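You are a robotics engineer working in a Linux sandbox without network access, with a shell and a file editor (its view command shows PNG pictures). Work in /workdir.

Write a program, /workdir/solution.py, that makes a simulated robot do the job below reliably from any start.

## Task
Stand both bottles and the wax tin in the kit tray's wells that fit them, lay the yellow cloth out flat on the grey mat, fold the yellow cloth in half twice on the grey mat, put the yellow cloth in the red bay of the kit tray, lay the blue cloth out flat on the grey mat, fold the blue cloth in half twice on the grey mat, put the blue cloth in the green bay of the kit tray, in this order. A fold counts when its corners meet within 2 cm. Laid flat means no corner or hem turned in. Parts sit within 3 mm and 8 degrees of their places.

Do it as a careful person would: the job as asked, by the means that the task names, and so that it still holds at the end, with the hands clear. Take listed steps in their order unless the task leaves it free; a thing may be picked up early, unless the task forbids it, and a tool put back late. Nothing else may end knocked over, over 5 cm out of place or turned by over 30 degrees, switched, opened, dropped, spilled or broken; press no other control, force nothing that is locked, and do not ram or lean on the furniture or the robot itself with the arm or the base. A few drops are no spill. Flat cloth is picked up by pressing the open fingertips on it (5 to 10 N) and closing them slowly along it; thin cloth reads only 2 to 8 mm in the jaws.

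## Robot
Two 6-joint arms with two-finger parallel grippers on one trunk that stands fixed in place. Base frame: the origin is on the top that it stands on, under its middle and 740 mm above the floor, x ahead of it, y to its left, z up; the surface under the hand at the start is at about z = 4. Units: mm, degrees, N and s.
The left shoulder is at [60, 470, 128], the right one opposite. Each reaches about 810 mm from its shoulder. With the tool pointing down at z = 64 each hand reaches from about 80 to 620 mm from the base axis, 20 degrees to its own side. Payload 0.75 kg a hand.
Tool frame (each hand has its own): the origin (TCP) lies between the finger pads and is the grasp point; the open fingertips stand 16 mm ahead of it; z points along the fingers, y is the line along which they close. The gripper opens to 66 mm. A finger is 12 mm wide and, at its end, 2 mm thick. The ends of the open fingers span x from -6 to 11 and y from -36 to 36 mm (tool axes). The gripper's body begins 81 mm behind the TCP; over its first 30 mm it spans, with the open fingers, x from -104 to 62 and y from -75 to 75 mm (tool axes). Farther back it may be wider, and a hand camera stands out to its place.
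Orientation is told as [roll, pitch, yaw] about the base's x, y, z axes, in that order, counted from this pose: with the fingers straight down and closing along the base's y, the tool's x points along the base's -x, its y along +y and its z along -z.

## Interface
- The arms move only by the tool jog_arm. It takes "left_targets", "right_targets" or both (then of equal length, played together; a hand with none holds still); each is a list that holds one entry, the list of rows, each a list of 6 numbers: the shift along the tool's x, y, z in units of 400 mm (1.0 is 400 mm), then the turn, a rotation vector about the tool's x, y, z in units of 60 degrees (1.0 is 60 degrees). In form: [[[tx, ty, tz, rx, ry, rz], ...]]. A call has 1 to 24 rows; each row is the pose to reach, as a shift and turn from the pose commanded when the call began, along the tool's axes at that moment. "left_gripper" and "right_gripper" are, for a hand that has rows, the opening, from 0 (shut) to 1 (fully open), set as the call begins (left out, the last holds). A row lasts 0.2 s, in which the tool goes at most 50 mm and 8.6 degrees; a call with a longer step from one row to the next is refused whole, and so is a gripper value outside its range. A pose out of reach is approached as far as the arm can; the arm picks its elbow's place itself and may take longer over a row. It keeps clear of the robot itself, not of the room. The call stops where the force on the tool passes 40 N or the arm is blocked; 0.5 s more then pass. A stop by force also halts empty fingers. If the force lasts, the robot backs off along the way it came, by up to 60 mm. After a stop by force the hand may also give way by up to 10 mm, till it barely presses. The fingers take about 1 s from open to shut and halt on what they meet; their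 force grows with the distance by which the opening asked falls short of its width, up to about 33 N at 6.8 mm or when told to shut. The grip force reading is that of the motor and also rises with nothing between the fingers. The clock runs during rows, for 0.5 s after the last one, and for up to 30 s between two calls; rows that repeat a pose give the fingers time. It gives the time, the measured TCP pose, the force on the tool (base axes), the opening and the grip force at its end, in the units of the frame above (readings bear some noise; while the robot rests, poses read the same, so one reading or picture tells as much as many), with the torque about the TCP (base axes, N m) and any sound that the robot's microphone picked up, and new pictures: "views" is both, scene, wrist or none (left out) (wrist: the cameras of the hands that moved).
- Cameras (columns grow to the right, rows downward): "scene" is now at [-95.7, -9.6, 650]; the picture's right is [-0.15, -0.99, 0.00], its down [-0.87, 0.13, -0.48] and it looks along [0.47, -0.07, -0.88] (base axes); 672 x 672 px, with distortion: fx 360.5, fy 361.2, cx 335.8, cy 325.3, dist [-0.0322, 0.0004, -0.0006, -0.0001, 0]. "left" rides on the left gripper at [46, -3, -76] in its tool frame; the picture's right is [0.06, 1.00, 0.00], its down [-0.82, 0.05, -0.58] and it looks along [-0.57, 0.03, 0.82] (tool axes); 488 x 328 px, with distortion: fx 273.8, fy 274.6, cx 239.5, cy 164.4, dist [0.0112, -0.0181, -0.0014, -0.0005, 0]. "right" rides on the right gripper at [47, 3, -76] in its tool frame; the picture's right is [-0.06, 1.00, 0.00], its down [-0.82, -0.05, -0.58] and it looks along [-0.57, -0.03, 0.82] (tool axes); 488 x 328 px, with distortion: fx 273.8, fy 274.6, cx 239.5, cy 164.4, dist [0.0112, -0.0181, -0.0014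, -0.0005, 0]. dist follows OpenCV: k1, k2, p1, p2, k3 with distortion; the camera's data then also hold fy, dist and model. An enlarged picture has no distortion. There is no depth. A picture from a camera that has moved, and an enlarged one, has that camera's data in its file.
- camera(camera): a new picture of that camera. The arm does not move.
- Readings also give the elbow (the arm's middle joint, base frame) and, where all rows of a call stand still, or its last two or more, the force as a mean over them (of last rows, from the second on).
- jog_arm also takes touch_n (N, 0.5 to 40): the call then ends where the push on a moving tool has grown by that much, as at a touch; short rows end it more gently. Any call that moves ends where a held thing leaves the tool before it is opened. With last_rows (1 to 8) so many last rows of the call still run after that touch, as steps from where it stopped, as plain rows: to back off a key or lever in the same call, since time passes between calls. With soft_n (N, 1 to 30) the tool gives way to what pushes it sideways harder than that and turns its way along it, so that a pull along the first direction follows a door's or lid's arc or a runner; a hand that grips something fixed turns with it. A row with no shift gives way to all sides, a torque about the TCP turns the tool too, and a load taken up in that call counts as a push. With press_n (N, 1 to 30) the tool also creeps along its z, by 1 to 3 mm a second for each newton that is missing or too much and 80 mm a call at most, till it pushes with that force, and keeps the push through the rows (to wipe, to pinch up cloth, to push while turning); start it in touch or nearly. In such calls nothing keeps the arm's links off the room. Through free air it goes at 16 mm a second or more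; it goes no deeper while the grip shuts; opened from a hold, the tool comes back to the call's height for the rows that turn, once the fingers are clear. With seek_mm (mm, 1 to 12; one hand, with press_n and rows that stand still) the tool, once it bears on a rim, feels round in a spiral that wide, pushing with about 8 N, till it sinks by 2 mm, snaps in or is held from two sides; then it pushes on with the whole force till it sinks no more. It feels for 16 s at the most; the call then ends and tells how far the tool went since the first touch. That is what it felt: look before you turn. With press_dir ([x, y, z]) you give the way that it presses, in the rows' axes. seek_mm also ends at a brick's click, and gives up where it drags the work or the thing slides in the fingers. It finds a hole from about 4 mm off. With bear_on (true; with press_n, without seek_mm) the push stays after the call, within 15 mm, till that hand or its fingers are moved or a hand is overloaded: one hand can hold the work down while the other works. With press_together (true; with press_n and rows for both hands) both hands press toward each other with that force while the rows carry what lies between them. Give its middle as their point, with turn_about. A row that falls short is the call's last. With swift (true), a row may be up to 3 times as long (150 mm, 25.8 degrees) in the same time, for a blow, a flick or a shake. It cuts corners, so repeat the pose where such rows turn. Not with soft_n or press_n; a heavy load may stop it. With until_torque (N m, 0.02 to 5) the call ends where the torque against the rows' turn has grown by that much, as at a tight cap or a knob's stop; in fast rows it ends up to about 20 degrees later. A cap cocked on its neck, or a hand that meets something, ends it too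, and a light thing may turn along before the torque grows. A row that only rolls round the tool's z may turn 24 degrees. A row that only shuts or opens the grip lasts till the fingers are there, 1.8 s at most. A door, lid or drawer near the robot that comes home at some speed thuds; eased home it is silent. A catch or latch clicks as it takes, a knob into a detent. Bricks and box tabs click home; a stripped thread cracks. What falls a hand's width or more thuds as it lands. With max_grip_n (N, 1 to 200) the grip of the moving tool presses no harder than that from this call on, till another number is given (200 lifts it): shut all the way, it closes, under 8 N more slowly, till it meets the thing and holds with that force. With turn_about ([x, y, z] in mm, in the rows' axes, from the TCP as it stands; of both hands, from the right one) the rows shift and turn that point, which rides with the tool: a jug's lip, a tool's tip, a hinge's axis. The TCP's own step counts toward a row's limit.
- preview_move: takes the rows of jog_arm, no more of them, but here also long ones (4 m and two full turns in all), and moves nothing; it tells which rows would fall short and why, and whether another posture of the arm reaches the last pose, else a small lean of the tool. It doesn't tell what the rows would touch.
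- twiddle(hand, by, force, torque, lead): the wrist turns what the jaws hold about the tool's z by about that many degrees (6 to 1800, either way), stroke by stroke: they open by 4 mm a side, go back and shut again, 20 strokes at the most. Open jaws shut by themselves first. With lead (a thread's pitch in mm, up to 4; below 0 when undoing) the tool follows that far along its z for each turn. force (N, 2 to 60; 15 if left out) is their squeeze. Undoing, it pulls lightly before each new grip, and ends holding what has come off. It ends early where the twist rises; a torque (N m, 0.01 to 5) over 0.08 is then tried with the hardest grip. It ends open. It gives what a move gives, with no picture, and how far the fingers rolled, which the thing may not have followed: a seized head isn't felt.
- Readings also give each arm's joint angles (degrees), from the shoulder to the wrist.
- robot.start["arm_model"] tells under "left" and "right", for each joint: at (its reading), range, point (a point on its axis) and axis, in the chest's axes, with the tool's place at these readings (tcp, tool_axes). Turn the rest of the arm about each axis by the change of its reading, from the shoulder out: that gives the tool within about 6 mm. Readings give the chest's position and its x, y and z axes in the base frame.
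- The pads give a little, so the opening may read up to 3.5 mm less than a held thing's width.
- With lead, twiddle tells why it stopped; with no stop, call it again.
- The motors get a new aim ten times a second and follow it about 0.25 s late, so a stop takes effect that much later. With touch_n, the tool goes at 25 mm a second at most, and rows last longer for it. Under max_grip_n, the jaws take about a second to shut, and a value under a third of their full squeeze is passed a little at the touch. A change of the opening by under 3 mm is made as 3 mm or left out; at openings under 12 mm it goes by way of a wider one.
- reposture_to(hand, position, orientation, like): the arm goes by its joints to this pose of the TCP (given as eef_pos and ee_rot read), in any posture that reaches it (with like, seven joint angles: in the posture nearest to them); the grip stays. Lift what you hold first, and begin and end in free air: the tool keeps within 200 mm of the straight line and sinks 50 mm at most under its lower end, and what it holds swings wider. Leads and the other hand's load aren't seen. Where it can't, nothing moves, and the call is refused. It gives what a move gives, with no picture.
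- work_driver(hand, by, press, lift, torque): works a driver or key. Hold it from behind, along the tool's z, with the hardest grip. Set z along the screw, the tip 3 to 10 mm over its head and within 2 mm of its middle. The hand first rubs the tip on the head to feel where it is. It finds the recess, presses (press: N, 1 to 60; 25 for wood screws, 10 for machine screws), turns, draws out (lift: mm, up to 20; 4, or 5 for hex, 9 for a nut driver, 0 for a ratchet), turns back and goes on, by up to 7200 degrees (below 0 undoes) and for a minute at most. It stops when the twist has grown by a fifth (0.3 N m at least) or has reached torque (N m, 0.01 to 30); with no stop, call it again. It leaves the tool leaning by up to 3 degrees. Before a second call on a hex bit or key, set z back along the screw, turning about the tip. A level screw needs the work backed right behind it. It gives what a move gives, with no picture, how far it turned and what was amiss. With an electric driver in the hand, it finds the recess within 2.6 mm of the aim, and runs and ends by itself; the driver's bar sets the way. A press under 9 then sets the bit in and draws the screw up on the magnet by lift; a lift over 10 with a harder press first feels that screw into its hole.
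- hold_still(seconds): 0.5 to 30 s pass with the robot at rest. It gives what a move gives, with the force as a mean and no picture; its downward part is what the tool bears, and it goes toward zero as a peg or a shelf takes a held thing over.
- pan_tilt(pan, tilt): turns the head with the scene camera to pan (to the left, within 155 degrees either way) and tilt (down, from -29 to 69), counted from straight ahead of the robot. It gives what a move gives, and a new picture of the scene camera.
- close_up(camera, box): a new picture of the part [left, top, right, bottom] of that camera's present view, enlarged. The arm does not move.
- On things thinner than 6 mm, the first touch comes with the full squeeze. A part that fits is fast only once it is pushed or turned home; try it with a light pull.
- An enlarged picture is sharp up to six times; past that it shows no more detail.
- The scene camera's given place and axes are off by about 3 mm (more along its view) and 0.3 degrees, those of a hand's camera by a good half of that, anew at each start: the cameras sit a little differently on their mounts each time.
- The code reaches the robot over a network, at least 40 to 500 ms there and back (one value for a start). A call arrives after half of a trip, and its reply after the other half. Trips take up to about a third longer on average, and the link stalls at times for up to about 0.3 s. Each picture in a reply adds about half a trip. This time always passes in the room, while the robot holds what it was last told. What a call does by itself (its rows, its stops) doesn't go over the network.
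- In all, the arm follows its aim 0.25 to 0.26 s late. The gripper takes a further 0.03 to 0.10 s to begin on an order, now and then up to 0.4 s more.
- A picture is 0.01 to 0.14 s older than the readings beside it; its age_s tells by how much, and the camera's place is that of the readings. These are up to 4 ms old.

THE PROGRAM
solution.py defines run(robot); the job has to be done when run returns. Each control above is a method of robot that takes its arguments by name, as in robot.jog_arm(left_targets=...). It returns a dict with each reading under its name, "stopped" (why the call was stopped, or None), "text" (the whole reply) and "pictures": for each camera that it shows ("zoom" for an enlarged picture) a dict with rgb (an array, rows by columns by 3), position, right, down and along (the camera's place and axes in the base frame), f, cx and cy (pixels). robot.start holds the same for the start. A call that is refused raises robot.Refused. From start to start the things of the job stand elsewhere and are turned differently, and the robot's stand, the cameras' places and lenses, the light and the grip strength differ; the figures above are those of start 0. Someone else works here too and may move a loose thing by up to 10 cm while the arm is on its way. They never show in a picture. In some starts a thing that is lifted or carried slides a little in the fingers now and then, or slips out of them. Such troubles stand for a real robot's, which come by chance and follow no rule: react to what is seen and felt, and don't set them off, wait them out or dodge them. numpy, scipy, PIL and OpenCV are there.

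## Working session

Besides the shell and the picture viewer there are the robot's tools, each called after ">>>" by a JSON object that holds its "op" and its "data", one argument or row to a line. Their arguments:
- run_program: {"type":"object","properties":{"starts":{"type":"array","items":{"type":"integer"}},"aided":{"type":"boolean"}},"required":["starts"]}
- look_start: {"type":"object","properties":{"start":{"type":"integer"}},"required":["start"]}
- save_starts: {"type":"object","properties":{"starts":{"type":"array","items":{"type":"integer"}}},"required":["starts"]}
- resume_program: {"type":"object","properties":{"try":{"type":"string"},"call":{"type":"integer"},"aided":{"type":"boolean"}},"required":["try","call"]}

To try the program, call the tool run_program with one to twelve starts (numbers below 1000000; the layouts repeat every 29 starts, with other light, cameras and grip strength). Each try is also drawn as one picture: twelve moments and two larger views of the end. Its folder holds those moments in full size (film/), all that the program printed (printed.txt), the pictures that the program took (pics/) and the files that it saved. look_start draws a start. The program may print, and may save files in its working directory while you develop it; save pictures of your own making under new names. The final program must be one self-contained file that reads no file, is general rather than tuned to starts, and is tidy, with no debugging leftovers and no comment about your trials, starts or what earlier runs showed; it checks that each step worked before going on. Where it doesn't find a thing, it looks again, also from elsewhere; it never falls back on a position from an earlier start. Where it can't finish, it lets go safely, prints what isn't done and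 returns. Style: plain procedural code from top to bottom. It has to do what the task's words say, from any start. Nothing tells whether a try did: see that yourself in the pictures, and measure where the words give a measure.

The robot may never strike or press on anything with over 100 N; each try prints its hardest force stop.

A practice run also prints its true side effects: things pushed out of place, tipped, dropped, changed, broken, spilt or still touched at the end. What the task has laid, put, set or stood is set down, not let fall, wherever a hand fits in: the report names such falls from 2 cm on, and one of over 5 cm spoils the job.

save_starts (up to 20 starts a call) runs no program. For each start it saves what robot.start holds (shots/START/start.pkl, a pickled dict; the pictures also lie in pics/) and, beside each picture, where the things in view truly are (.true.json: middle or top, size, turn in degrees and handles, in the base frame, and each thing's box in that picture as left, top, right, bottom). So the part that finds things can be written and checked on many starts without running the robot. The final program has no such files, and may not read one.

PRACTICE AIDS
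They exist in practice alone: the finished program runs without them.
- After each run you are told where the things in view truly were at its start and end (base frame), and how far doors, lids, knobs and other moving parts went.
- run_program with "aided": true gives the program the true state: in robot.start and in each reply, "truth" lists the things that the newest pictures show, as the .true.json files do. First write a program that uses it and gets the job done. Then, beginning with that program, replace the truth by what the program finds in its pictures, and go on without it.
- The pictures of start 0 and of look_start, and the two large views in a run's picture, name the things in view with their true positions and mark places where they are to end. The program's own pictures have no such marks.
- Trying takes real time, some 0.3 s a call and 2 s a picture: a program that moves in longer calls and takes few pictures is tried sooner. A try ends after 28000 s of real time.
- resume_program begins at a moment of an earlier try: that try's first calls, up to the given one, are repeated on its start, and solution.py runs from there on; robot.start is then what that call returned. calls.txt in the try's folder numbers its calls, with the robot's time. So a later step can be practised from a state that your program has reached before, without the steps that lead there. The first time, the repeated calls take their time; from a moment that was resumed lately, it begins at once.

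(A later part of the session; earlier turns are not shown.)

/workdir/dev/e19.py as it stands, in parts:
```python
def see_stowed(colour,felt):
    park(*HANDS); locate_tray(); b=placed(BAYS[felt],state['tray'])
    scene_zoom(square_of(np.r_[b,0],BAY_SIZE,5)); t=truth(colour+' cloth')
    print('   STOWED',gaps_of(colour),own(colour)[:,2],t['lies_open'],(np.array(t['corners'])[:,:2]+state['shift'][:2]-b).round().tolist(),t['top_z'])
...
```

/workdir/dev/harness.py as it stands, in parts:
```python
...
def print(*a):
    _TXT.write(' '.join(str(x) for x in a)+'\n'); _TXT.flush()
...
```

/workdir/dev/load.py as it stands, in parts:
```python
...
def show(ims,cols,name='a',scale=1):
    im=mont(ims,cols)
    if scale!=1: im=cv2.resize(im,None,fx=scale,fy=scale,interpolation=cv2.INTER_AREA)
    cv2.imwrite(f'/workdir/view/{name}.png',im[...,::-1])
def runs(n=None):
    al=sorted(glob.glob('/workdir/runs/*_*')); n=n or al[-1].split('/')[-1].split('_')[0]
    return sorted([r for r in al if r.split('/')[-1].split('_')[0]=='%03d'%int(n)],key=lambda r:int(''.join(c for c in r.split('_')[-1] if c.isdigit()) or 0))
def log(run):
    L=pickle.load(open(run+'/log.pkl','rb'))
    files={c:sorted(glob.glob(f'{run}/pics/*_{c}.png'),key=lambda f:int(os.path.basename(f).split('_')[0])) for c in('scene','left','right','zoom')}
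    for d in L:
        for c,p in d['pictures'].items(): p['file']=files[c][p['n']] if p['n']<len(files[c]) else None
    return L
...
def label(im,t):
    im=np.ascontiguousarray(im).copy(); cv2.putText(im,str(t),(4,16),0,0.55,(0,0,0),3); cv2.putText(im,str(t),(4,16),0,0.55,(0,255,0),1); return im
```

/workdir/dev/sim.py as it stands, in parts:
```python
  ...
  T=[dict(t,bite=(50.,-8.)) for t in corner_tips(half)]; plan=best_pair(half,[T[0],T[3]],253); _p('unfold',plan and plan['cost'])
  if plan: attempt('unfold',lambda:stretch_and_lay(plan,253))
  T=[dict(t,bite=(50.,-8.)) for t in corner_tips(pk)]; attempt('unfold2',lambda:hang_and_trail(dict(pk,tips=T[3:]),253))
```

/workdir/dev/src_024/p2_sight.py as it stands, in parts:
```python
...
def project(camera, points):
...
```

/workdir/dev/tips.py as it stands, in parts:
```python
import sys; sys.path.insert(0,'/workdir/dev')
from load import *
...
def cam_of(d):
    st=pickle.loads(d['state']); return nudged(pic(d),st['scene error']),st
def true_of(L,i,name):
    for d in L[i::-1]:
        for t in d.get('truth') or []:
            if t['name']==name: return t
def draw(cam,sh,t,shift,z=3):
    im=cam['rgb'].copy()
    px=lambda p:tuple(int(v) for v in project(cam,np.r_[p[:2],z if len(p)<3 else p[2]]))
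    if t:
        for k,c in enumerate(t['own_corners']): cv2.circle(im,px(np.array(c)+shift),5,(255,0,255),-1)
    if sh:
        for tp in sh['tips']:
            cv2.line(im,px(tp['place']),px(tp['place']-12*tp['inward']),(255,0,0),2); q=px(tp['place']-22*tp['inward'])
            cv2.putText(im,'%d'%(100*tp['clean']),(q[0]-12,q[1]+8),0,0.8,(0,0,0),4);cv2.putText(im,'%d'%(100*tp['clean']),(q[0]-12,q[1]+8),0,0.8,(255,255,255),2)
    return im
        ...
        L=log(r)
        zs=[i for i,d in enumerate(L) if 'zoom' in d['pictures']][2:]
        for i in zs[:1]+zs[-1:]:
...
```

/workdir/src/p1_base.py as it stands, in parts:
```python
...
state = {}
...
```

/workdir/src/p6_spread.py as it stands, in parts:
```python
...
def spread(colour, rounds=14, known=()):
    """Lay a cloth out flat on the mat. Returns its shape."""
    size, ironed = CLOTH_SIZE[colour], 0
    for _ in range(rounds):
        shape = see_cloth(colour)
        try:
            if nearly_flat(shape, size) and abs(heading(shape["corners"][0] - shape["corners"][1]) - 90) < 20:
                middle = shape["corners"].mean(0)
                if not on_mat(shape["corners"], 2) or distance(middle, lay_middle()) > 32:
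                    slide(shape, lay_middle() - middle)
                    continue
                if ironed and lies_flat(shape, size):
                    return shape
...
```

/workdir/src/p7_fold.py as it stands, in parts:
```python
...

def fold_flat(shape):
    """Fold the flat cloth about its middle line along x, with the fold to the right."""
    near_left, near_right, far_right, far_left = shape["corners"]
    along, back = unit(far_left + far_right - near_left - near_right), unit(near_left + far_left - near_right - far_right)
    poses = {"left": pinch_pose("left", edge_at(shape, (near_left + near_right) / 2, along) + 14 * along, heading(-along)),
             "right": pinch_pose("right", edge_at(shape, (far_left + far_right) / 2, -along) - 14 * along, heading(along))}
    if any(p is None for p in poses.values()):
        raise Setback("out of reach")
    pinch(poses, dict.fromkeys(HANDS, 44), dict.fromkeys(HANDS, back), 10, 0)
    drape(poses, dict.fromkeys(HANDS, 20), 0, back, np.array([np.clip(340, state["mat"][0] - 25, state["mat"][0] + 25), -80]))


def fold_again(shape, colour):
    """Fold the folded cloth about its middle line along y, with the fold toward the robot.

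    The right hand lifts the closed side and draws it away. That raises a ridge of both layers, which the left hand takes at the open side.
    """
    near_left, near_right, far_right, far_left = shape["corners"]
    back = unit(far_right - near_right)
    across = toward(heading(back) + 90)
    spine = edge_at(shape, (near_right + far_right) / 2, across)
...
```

View /workdir/view/a.png

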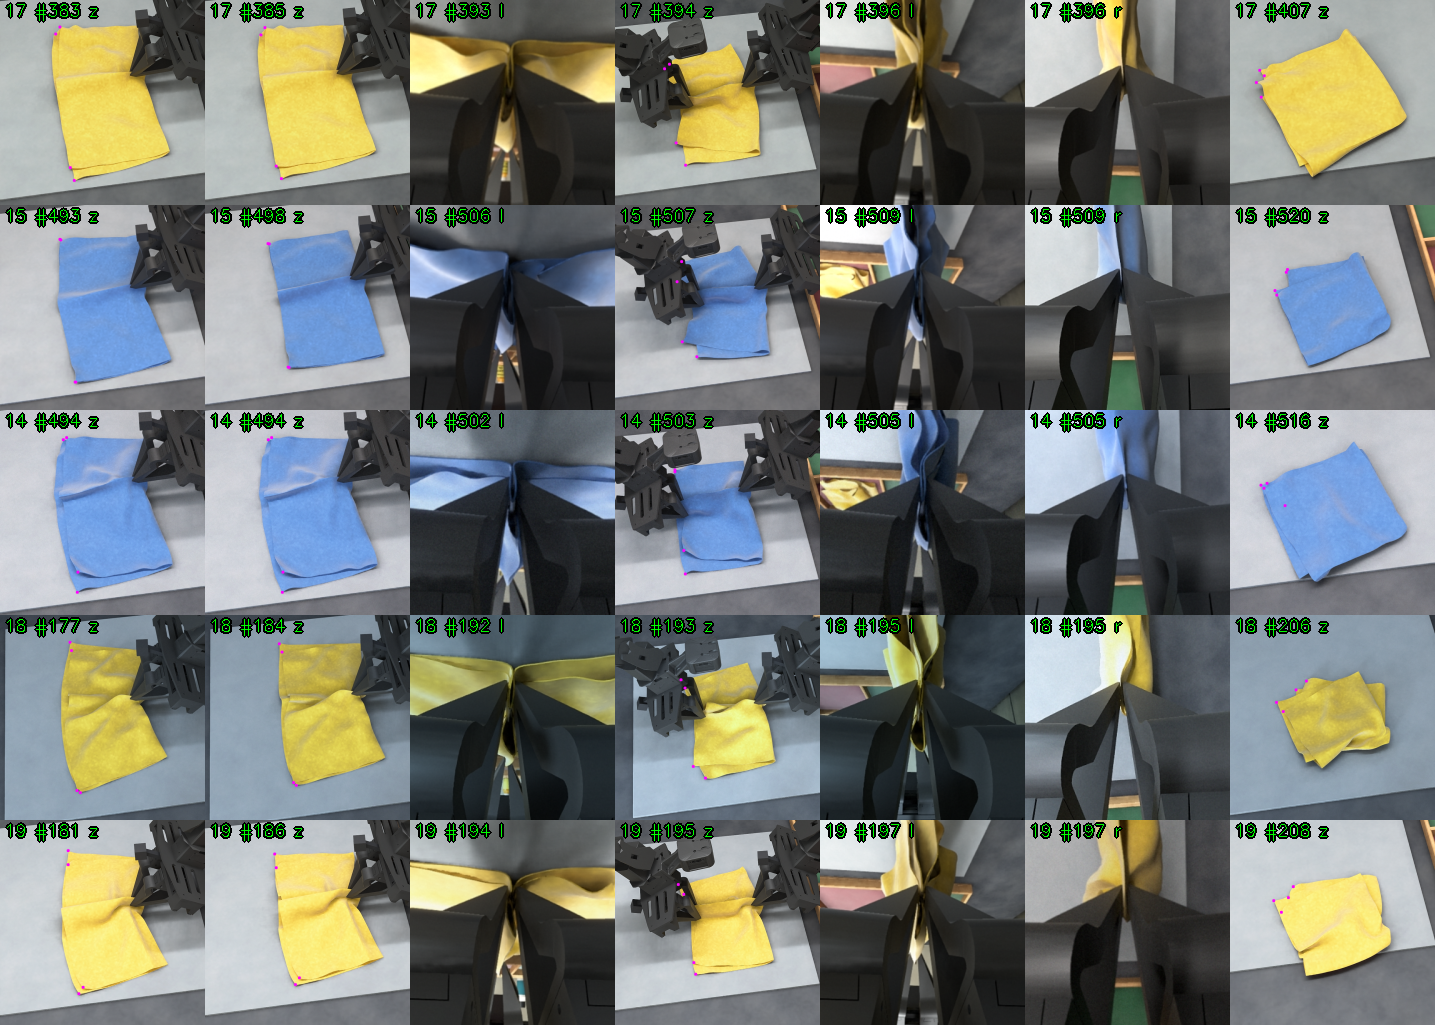

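```bash
cd /workdir; python3 - <<'E'
import re,glob
for r in sorted(glob.glob('/workdir/runs/025_*')):
    out=[]
    for l in open(r+'/log.txt'):
        if 'CASE' in l: out.append('\n  '+l.split()[2][0]+l.split()[3][-1]+':')
        elif 'SEEN' in l:
            m=re.search(r'area (\S+) \[(.*?)\] \[(.*?)\] rag (\d+)',l)
            if m:
                a=float(m.group(1)); out.append('%.2f'%a if a<.86 else '%.2f(%s r%s)'%(a,','.join(x.rstrip('.') for x in m.group(3).split()),m.group(4)))
        elif 'STROKE' in l: out.append('I')
        elif 'SPAN' in l: out.append('L'+l.split()[1]+('+' if l.split()[3][0]=='1' else '-'))
        elif 'hang_and_trail>pinch>travel' in l: out.append('H')
        elif 'slide>travel' in l and out[-1]!='S': out.append('S')
        elif 'FOLD' in l: out.append(l.strip())
        elif 'SETBACK' in l: out.append('!'+l.split()[1][:5])
    print(r[-2:],' '.join(out))
E
```

```text
12 
  y0: 0.42 H !stopp 0.48 L190- 0.95(15,4,5,6 r11) I I 1.00(7,10,1,1 r5) FOLD1 0.51 FOLD2 0.42 0.42 H 
  y8: 0.61 L210+ 0.97(18,13,3,3 r11) I I 0.96(12,0,4,5 r4) I 0.97(9,0,8,2 r4) FOLD1 0.50 0.50 UNFOLD True L166- 
  y0: 0.46 L206- 0.52 L209+ 0.54 L203- 0.52 L202+ 0.54 L202- 0.53 L210+ 0.51 L200- 0.51 L208+ 0.52 L204- 0.55 L200+ 0.55 L199+ 0.94(13,23,7,22 r19) L197+
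13 
  y8: 0.43 H 0.56 L204- 0.99(6,5,4,4 r4) I I 1.00(6,3,4,3 r3) FOLD1 0.50 FOLD2 !out 
  y0: 0.17 H 0.42 H 0.35 H 0.36 L188+ 0.97(13,7,22,3 r12) S 0.96(13,5,20,7 r10) I I 0.90(1,3,7,10 r9) L195+ 0.93(6,10,2,18 r31) L195+ 0.98(14,5,20,3 r14) I I 0.94(9,8,10,2 r7) I 1.01(12,3,8,3 r3) L205+ 0.99(6,8,4,16 r5) I I
14 
  y0: 0.35 H 0.36 L163+ 0.81 L174+ 0.95(3,8,14,1 r29) L207+ 1.00(1,15,7,13 r5) I I 1.01(1,12,4,4 r4) FOLD1 0.50 FOLD2 0.28 
  b8: 0.28 H 0.40 L157- 0.54 L166- 0.98(8,22,1,4 r12) I I 1.00(5,15,4,3 r5) S 0.99(7,15,3,5 r5) I 0.95(2,13,2,2 r6) L213- 0.98(25,12,7,3 r17) I I 0.99(10,8,5,6 r6) FOLD1 0.51 FOLD2 0.26 0.26 H
15 
  y8: 0.38 L172- 0.97(7,2,4,5 r8) I I 1.00(7,10,4,0 r11) I 0.97(5,4,1,5 r7) L209- 1.01(10,18,1,2 r4) I I 0.99(2,19,1,2 r5) I 0.98(1,7,1,7 r6) FOLD1 0.52 FOLD2 0.29 
  b0: 0.32 H 0.67 L202+ 0.86(3,5,21,4 r16) L226+ 0.98(11,6,10,5 r7) I I 0.96(1,1,3,0 r5) 0.96(1,1,3,0 r5) L218- 1.01(5,7,1,2 r4) I I 1.03(1,6,1,2 r2) FOLD1 0.51 FOLD2 0.28 0.28 H
16 
  y0: 0.40 L158- 0.90(9,4,6,7 r40) L212- 1.01(10,17,1,4 r3) I I 1.01(6,13,1,4 r4) S 1.00(6,13,1,5 r4) I 1.02(5,14,1,2 r4) L218- 1.01(10,9,4,2 r4) I I 1.00(1,5,10,1 r4) FOLD1 0.52 FOLD2 0.28 
  b8: 0.30 H 0.51 L205+ 0.61 L196+ 0.99(4,3,25,2 r20) I I 1.00(1,4,7,3 r4) FOLD1 0.51 0.51 UNFOLD True L160- 
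  b0: 0.57 L190- 0.67 L204+ 0.76 L210+ 0.78 L192+ 0.96(28,10,12,7 r21) I I 0.91(9,1,7,10 r15) L212+ 0.97(17,1,22,8 r15) I I 0.98(6,4,16,8 r12) S 1.00(7,3,16,9 r11) I 0.97(7,0,14,6 r11) S 0.97(7,2,13,6 r7) L198- 0.99(7,28,2,3 r19) I I
17 
  y8: 0.43 H 0.44 L193+ 0.97(7,3,33,0 r24) I I 1.01(6,3,6,2 r5) S 1.01(6,1,5,4 r3) FOLD1 0.52 0.52 UNFOLD True L180- 
  y0: 0.55 L188+ 0.49 L198- 0.52 L157- 0.55 L201- 0.95(6,19,7,2 r11) L208- 1.00(4,6,8,0 r5) I I 0.99(2,7,7,2 r7) S 1.01(4,4,8,2 r6) FOLD1 0.51 FOLD2 0.26
18 
  y0: 0.36 H 0.57 L202- 0.82 L190- 1.00(5,11,2,6 r5) S 1.00(6,14,2,5 r9) I I 1.03(2,7,0,3 r3) FOLD1 0.51 FOLD2 0.25 
  b8: 0.27 H 0.56 L213+ 0.80 L199+ 0.99(10,2,9,9 r8) I I 0.95(3,1,1,7 r4) FOLD1 0.50 FOLD2 !the 
  b0: 0.39 L170- 0.43 L212- 0.49 L202- 0.58 L213+ 0.57 L203- 0.61 L202+ 0.61 L207- 0.64 L195+ 0.55 L146+ 0.51 H 0.53 L257- 0.66 L223+
19 
  y8: 0.41 H 0.46 L192- 0.47 L206- 1.00(2,7,2,6 r3) I I 1.02(5,6,3,5 r3) FOLD1 0.52 FOLD2 0.25 
  b0: 0.22 H 0.57 L120- 0.71 L226+ 0.79 L222- 0.79 L220+ 0.77 L179+ 0.95(6,1,13,5 r5) I I 1.01(1,1,4,6 r3) FOLD1 0.51 FOLD2 !out
20 
  y0: 0.46 L166- 0.95(38,1,4,4 r26) I I 0.98(23,1,2,3 r10) I 0.95(22,1,5,0 r6) S 0.95(23,1,4,1 r12) L210- 0.99(10,19,1,4 r3) I I 1.02(8,17,1,3 r4) S 1.01(9,16,1,6 r5) I 0.97(7,20,1,1 r5) L197- 0.99(19,8,7,6 r7) I I 0.98(15,9,4,5 r4) S 1.00(17,6,4,6 r4) I
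21 
  y8: 0.40 L147- 0.89(13,14,7,10 r11) L195- 1.00(12,17,9,1 r3) I I 1.02(10,20,7,1 r4) S 1.01(11,18,6,1 r3) I I 1.02(5,20,6,2 r6) S 1.01(5,19,5,2 r3) L213+ 1.00(10,9,3,14 r9) I I 0.99(6,9,4,10 r6) FOLD1 0.51 FOLD2 !out 
  y0: 0.21 H 0.37 L197+ 0.62 L198- 0.74 L191- 1.00(23,11,14,4 r11) I I 0.99(11,11,16,2 r7) S 0.99(14,9,12,2 r6) I 0.96(10,8,20,1 r6) L186- 0.97(2,19,5,10 r10) I I 1.01(3,19,6,7 r4) S 1.00(5,18,5,8 r4) I 0.98(2,20,3,5 r5) L201+
22 
  y0: 0.38 L153- 0.75 L207+ 0.99(17,7,10,2 r7) I I 0.98(14,5,6,4 r6) I 0.98(12,4,9,2 r4) L205- 0.99(2,21,1,14 r14) I I 0.97(1,19,1,9 r8) I 0.98(1,19,1,4 r5) L224+ 0.99(3,16,1,6 r2) I I 0.97(1,19,1,3 r7) I 0.95(1,17,1,0 r6) L211- 0.99(11,1,15,0 r12) I I
23 
  y8: 0.38 L151- 0.67 L211+ 0.99(16,7,6,6 r7) I I 0.93(3,4,5,8 r5) S 0.98(6,3,6,7 r5) FOLD1 0.50 FOLD2 0.26 
  b0: 0.23 H !the 0.26 H 0.40 L210+ 0.57 L214- 0.58 L179- 0.98(12,27,0,2 r19) I I 1.00(7,25,4,2 r19) S 0.99(9,26,1,4 r20) I 0.94(2,18,3,2 r5) L219- 0.99(2,2,10,2 r8) I I 0.97(1,2,5,3 r7) FOLD1 0.51 FOLD2 0.25 0.25 H
```

```bash
cd /workdir; cat > dev/sq.py <<'E'
import sys; sys.path.insert(0,'/workdir/dev')
from tips import *
# sq.py run cols size start:first:last ... : the see_cloth zooms in a row, labelled with what came before
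n,cols,S=sys.argv[1],int(sys.argv[2]),int(sys.argv[3]); ims=[]
for a in sys.argv[4:]:
    s,lo,hi=a.split(':'); r=[r for r in runs(n) if r.split('start')[-1]==s][0]; L=log(r); k=0; what=''
    for i,d in enumerate(L):
        for x in ('iron','slide','stretch_and_lay','hang_and_trail','fold_flat','fold_again','stow'):
            if x in d['stack']: what=x[:7]
        if 'zoom' in d['pictures'] and ('see_cloth' in d['stack'] or 'see_stowed' in d['stack'][-2:]):
            if int(lo)<=k<=int(hi):
                cam,st=cam_of(d); state.update(st); t=true_of(L,i,st.get('colour','yellow')+' cloth')
                im=draw(cam,None,t,st.get('shift',np.zeros(3)),5.5); im=label(cv2.resize(im,(S,S),interpolation=cv2.INTER_AREA),f'{s}:{k} #{i} {what}')
                if t:
                    for c in np.array(t['own_corners'])+st['shift']:
                        p=np.clip(project(cam,c[None])[0]*S/cam['rgb'].shape[1::-1]+[3,12],[0,28],S-20).astype(int); cv2.putText(im,'%d'%(c[2]-5),tuple(p),0,.45,(255,255,255),1)
                ims.append(im)
            k+=1; what=''
show(ims,cols)
E
python3 dev/sq.py 25 6 240 22:2:13 21:2:7 13:8:13 15:1:6
```

```text
(no output)
```

View /workdir/view/a.png

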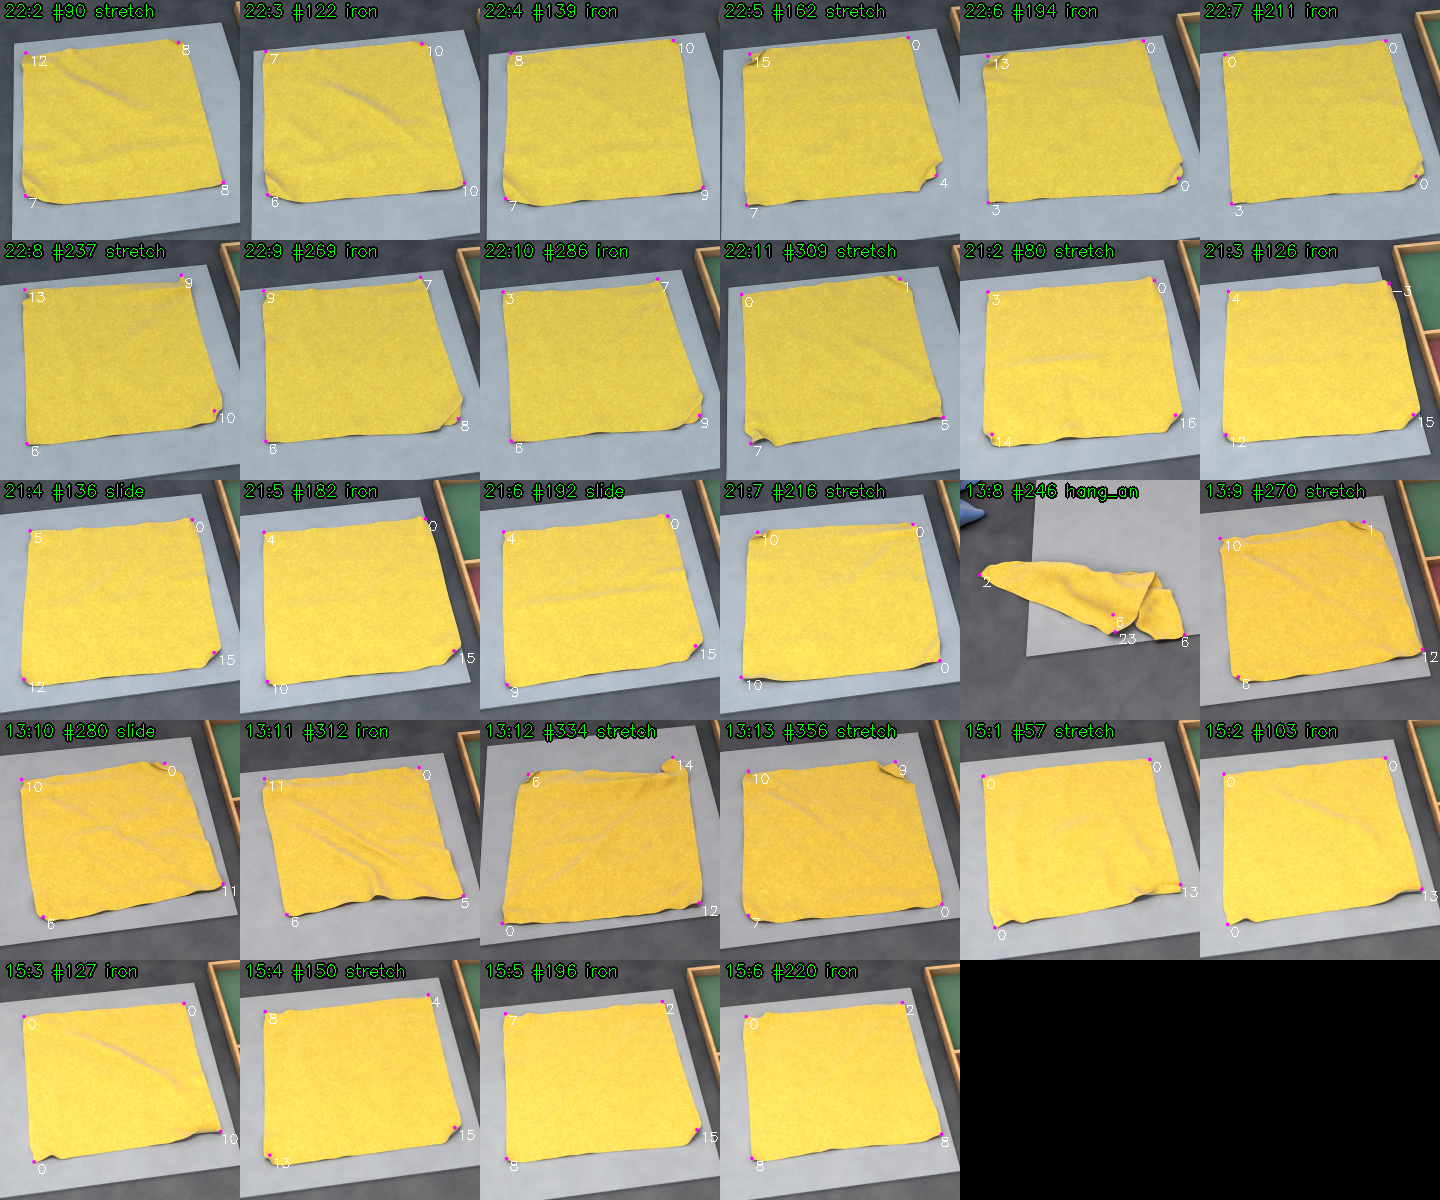

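```bash
cd /workdir; wc -l src/*.py; cat src/p1_base.py
```

```text
  328 src/p1_base.py
  338 src/p2_sight.py
  327 src/p3_items.py
  116 src/p4_cloth.py
  226 src/p5_hold.py
  203 src/p6_spread.py
  131 src/p7_fold.py
 1669 total
"""Stock the care kit: stand the bottles and the tin in their wells, then spread, fold and stow both cloths.

Lengths are in mm and angles in degrees. A hand's pose is [x, y, z, yaw, lean x, lean y]: the place of the
TCP, the heading that its camera faces, and the way that the fingers lean from straight down.
"""
import cv2
import numpy as np
from scipy.ndimage import gaussian_filter1d, minimum_filter1d
from scipy.optimize import least_squares
from scipy.spatial.transform import Rotation

HANDS = ("left", "right")
SIDE = {"left": 1.0, "right": -1.0}
FINGERS_DOWN = np.diag([-1.0, 1.0, -1.0])
REAL_JOINTS = [0, 1, 3, 4, 5, 6]
FULL_GAP = 66.0
TIP = 16.0

state = {}


class GiveUp(Exception):
    """A step cannot be finished."""


class Setback(Exception):
    """A move with cloth went wrong: let go, look again and go on from what is seen."""


# ---------------------------------------------------------------- geometry

def wrap(angle, period=360.0):
    return (angle + period / 2) % period - period / 2


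def unit(vector):
    return np.asarray(vector, float) / max(np.linalg.norm(vector), 1e-9)


def heading(vector):
    return np.degrees(np.arctan2(vector[1], vector[0]))


def toward(angle):
    return np.array([np.cos(np.radians(angle)), np.sin(np.radians(angle))])


def distance(a, b):
    return np.linalg.norm(np.asarray(a, float)[:2] - np.asarray(b, float)[:2])


def turn_y(angle):
    c, s = toward(angle)
    return np.array([[c, 0, s], [0, 1, 0], [-s, 0, c]])


def turn_z(angle):
    c, s = toward(angle)
    return np.array([[c, -s, 0], [s, c, 0], [0, 0, 1]])


def turn_by(vector):
    return cv2.Rodrigues(np.radians(np.asarray(vector, float)))[0]


def pose(place, z, yaw=0.0, lean=(0.0, 0.0)):
    return np.array([place[0], place[1], z, yaw, lean[0], lean[1]], float)


def shifted(p, by):
    return p + np.r_[by, np.zeros(6 - len(by))]


def at_height(p, z):
    return np.r_[p[:2], z, p[3:]]


def axes_of(p):
    return turn_by([p[5], -p[4], 0]) @ turn_z(p[3]) @ FINGERS_DOWN


# ---------------------------------------------------------------- kinematics

def arm_from_model(start, hand):
    """Link lengths of an arm. Its errors (joint zeros, seat, camera mount) are found by calibrate_hand."""
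    model = start["arm_model"][hand]
    points = np.array(model["point"])
    upper = points[3] - points[1]
    return {"shoulder": points[1] + start["chest position"],
            "upper": np.linalg.norm(upper),
            "crook": heading([upper[2], upper[:2] @ toward(-SIDE[hand] * model["at"][0])]) - model["at"][1],
            "fore": np.linalg.norm(points[5] - points[3]),
            "hand": np.linalg.norm(np.array(model["tcp"]) - points[5]),
            "range": np.array(model["range"])[REAL_JOINTS],
            "errors": np.zeros(17)}


def forward(hand, q):
    """Place and axes of the tool that the joint angles q stand for."""
    arm, s = state["arm"][hand], -SIDE[hand]
    waist = turn_z(s * q[0])
    fore = waist @ turn_y(q[1] + q[2])
    axes = fore @ turn_z(s * q[3]) @ turn_y(q[4]) @ turn_z(s * q[5])
    elbow = arm["shoulder"] + arm["upper"] * (waist @ turn_y(q[1] + arm["crook"]))[:, 2]
    return elbow + arm["fore"] * fore[:, 2] + arm["hand"] * axes[:, 2], axes


def inverse(hand, place, axes):
    """Joint angles (elbow up) for a tool pose, and by how much the wrist is within the arm's reach."""
    arm, s = state["arm"][hand], -SIDE[hand]
    wrist = place - arm["hand"] * axes[:, 2] - arm["shoulder"]
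    a, b, far = arm["upper"], arm["fore"], np.linalg.norm(wrist)
    slope = np.degrees(np.arccos(wrist[2] / far))
    upper = slope - np.degrees(np.arccos(np.clip((a * a + far * far - b * b) / (2 * a * far), -1, 1)))
    fore = slope + np.degrees(np.arccos(np.clip((b * b + far * far - a * a) / (2 * b * far), -1, 1)))
    rest = (turn_z(heading(wrist)) @ turn_y(fore)).T @ axes
    q = [s * heading(wrist), upper - arm["crook"], fore - upper + arm["crook"], s * heading(rest[:, 2]),
         np.degrees(np.arccos(np.clip(rest[2, 2], -1, 1))), s * heading([-rest[2, 0], rest[2, 1]])]
    return np.array(q), a + b - far


def true_tool(hand, q, errors=None):
    """Where the tool truly is when the joints read q."""
    arm = state["arm"][hand]
    errors = arm["errors"] if errors is None else errors
    place, axes = forward(hand, q + errors[:6])
    seat = turn_by([errors[9], errors[10], 0])
    return arm["shoulder"] + errors[6:9] + seat @ (place - arm["shoulder"]), seat @ axes


def joints_for(hand, p):
    """The joint readings at which the tool truly has the pose p, and the reach that is left."""
    arm = state["arm"][hand]
    errors = arm["errors"]
    seat = turn_by([errors[9], errors[10], 0])
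    place = arm["shoulder"] + seat.T @ (p[:3] - arm["shoulder"] - errors[6:9])
    q, spare = inverse(hand, place, seat.T @ axes_of(p))
    return q - errors[:6], spare


def reachable(hand, p, spare=10.0):
    q, left_over = joints_for(hand, p)
    limits = state["arm"][hand]["range"]
    return bool(left_over > spare and q[4] > 18 and abs(q[3]) < 95
                and np.all(q > limits[:, 0] + 4) and np.all(q < limits[:, 1] - 4))


def outward(hand, place):
    """Heading from the hand's shoulder to a place."""
    return heading(np.asarray(place)[:2] - state["arm"][hand]["shoulder"][:2])


def read_tool(hand):
    reply = state["reply"]
    axes = Rotation.from_euler("xyz", reply[hand + "_ee_rot"], degrees=True).as_matrix() @ FINGERS_DOWN
    return np.array(reply[hand + "_eef_pos"], float), axes


def read_joints(hand):
    return inverse(hand, *read_tool(hand))[0]


def pose_at(hand, q):
    """The hand's true pose at the joint readings q."""
    place, axes = true_tool(hand, q)
    lean = unit(axes[:2, 2]) * np.degrees(np.arccos(np.clip(-axes[2, 2], -1, 1)))
    upright = turn_by([-lean[1], lean[0], 0]) @ axes
    return facing(hand, np.r_[place, heading(-upright[:, 0]), lean])


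def facing(hand, p):
    """The same pose, with its yaw counted the way round that the wrist can turn."""
    out = outward(hand, p)
    return np.r_[p[:3], out + wrap(p[3] - out), p[4:]]


def where(hand):
    return pose_at(hand, read_joints(hand))


def gap(hand):
    return state["reply"][hand + "_finger_gap"]


# ---------------------------------------------------------------- motion

def resync(hand):
    """Count the next rows from where the hand has got to."""
    state["command"][hand] = read_tool(hand)
    state["aim"][hand] = where(hand)


def turn_vector(turn):
    return Rotation.from_matrix(turn).as_rotvec(degrees=True)


def rows_for(paths):
    """The place and axes to command for each pose of the paths, with rows put in where a step is too long."""
    rows = [{hand: state["command"][hand] for hand in paths}]
    for poses in zip(*paths.values()):
        last, steps = rows[-1], {}
        for hand, p in zip(paths, poses):
            place, axes = forward(hand, joints_for(hand, p)[0])
            steps[hand] = place - last[hand][0], turn_vector(axes @ last[hand][1].T)
        parts = 1 + int(max(max(np.linalg.norm(shift) / 48, np.linalg.norm(turn) / 8.3) for shift, turn in steps.values()))
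        rows += [{hand: (last[hand][0] + share * shift, turn_by(share * turn) @ last[hand][1]) for hand, (shift, turn) in steps.items()}
                 for share in np.arange(1, parts + 1) / parts]
    return rows[1:]


def follow(paths, gaps=None, **options):
    """Play one pose a row for each hand in paths. Returns why the robot stopped early, or None."""
    views = options.pop("views", None)
    rows = rows_for(paths)
    for first in range(0, len(rows), 24):
        order, batch = dict(options), rows[first:first + 24]
        for hand in paths:
            place, axes = state["command"][hand]
            order[hand + "_targets"] = [[np.r_[axes.T @ (row[hand][0] - place) / 400, turn_vector(axes.T @ row[hand][1]) / 60]
                                         .round(6).tolist() for row in batch]]
            if gaps and hand in gaps:
                order[hand + "_gripper"] = float(np.clip(gaps[hand] / FULL_GAP, 0, 1))
            if "press_n" in options and len(paths) == 1:
                order.setdefault("press_dir", (-axes_of(state["aim"][hand])[2]).round(4).tolist())
        if views and first + 24 >= len(rows):
            order["views"] = views
        state["reply"] = state["robot"].jog_arm(**order)
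        for hand, path in paths.items():
            state["command"][hand], state["aim"][hand] = batch[-1][hand], np.array(path[-1], float)
            if state["reply"]["stopped"] or "press_n" in options:
                resync(hand)
        if state["reply"]["stopped"]:
            return state["reply"]["stopped"]
    return None


def turn_between(a, b):
    return np.degrees(np.arccos(np.clip((np.trace(axes_of(a).T @ axes_of(b)) - 1) / 2, -1, 1)))


def rows_between(a, b, pace):
    """How many rows the way from one pose to another needs, as a fraction."""
    turn = max(turn_between(a, b), np.hypot(b[3] - a[3], np.linalg.norm(b[4:] - a[4:])))
    return max(np.linalg.norm(b[:3] - a[:3]) / pace, turn / 6.5, 0.01)


def move(routes, pace=40.0, rest=0, gaps=None, **options):
    """Take each hand along straight lines through its poses, pace mm a row; the hands keep in step."""
    routes = {hand: np.vstack([state["aim"][hand], route]) for hand, route in routes.items()}
    paths = {hand: [] for hand in routes}
    for leg in range(len(next(iter(routes.values()))) - 1):
        rows = int(np.ceil(max(rows_between(route[leg], route[leg + 1], pace) for route in routes.values())))
        for hand, route in routes.items():
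            paths[hand] += list(np.linspace(route[leg], route[leg + 1], rows + 1)[1:])
    return follow({hand: path + path[-1:] * rest for hand, path in paths.items()}, gaps, **options)


def stay(hands, rows, gaps=None, **options):
    return follow({hand: [state["aim"][hand]] * rows for hand in hands}, gaps, **options)


def swing_path(hand, goal, rows):
    """Poses from the hand's aim to a goal, joint by joint and never lower than the ends."""
    first, last = joints_for(hand, state["aim"][hand])[0], joints_for(hand, goal)[0]
    roll = state["reply"][hand + "_joint angles"][6]
    first[5] = np.clip(roll + wrap(first[5] - roll), -172, 172)
    path = np.array([pose_at(hand, q) for q in np.linspace(first, last, rows + 1)])
    path[:, 2] = np.maximum(path[:, 2], np.linspace(path[0, 2], path[-1, 2], rows + 1))
    path[0] = state["aim"][hand]
    return path


def swing_paths(goals):
    """Paths on which the hands swing to their goals, one waiting for the other if need be, and whether they keep clear."""
    for rows in (1, 2, 3, 4, 6, 8, 10, 12, 14, 16, 18, 21, 24, 28, 32, 40, 48, 64):
        paths = {hand: swing_path(hand, goal, rows) for hand, goal in goals.items()}
        if all(np.linalg.norm(b[:3] - a[:3]) < 42 and turn_between(a, b) < 6.5 for path in paths.values() for a, b in zip(path, path[1:])):
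            break
    if len(goals) == 1:
        return paths, True
    needed = min(25, clearance(goals) - 4, clearance(state["aim"]) - 4)
    for lag in (0, 4, -4, 8, -8, 16, -16):
        steps = np.clip(np.arange(rows + abs(lag) + 1)[:, None] - [max(lag, 0), max(-lag, 0)], 0, rows)
        if all(clearance({"left": paths["left"][a], "right": paths["right"][b]}) > needed for a, b in steps[1::2]):
            return {hand: paths[hand][steps[:, k]] for k, hand in enumerate(HANDS)}, True
    return paths, False


def travel(goals, gaps=None, **options):
    """Swing the hands to their goals through free air, by way of their own sides where they would meet."""
    paths, clear = swing_paths(goals)
    if not clear:
        aside = {hand: path[len(path) // 2] + [0, 110 * SIDE[hand], 40, 0, 0, 0] for hand, path in paths.items()}
        follow({hand: list(path[1:]) for hand, path in swing_paths(aside)[0].items()}, gaps)
        paths = swing_paths(goals)[0]
    return follow({hand: list(path[1:]) for hand, path in paths.items()}, gaps, **options)


def rest_pose(hand):
    place = state["arm"][hand]["shoulder"][:2] + [180, -30 * SIDE[hand]]
    return pose(place, 270, outward(hand, place))


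def park(*hands):
    """Bring the hands out of the scene camera's way."""
    away = [hand for hand in hands if np.abs(state["aim"][hand] - rest_pose(hand)).max() > 5]
    if away:
        travel({hand: rest_pose(hand) for hand in away})


def wake(robot):
    start = robot.start
    state.clear()
    state.update(robot=robot, reply=start, command={}, aim={}, arm={hand: arm_from_model(start, hand) for hand in HANDS})
    state["mount"] = {hand: hand_view(hand, start["pictures"][hand])["mount"] for hand in HANDS}
    for hand in HANDS:
        resync(hand)


def settle(goals, within=1.5, tries=2):
    """Correct the hands until their readings agree with the goals."""
    for _ in range(tries):
        off = {hand: goal for hand, goal in goals.items() if np.linalg.norm((goal - where(hand))[:3]) > within}
        if not off:
            return
        for hand in off:
            resync(hand)
        move(off)
```

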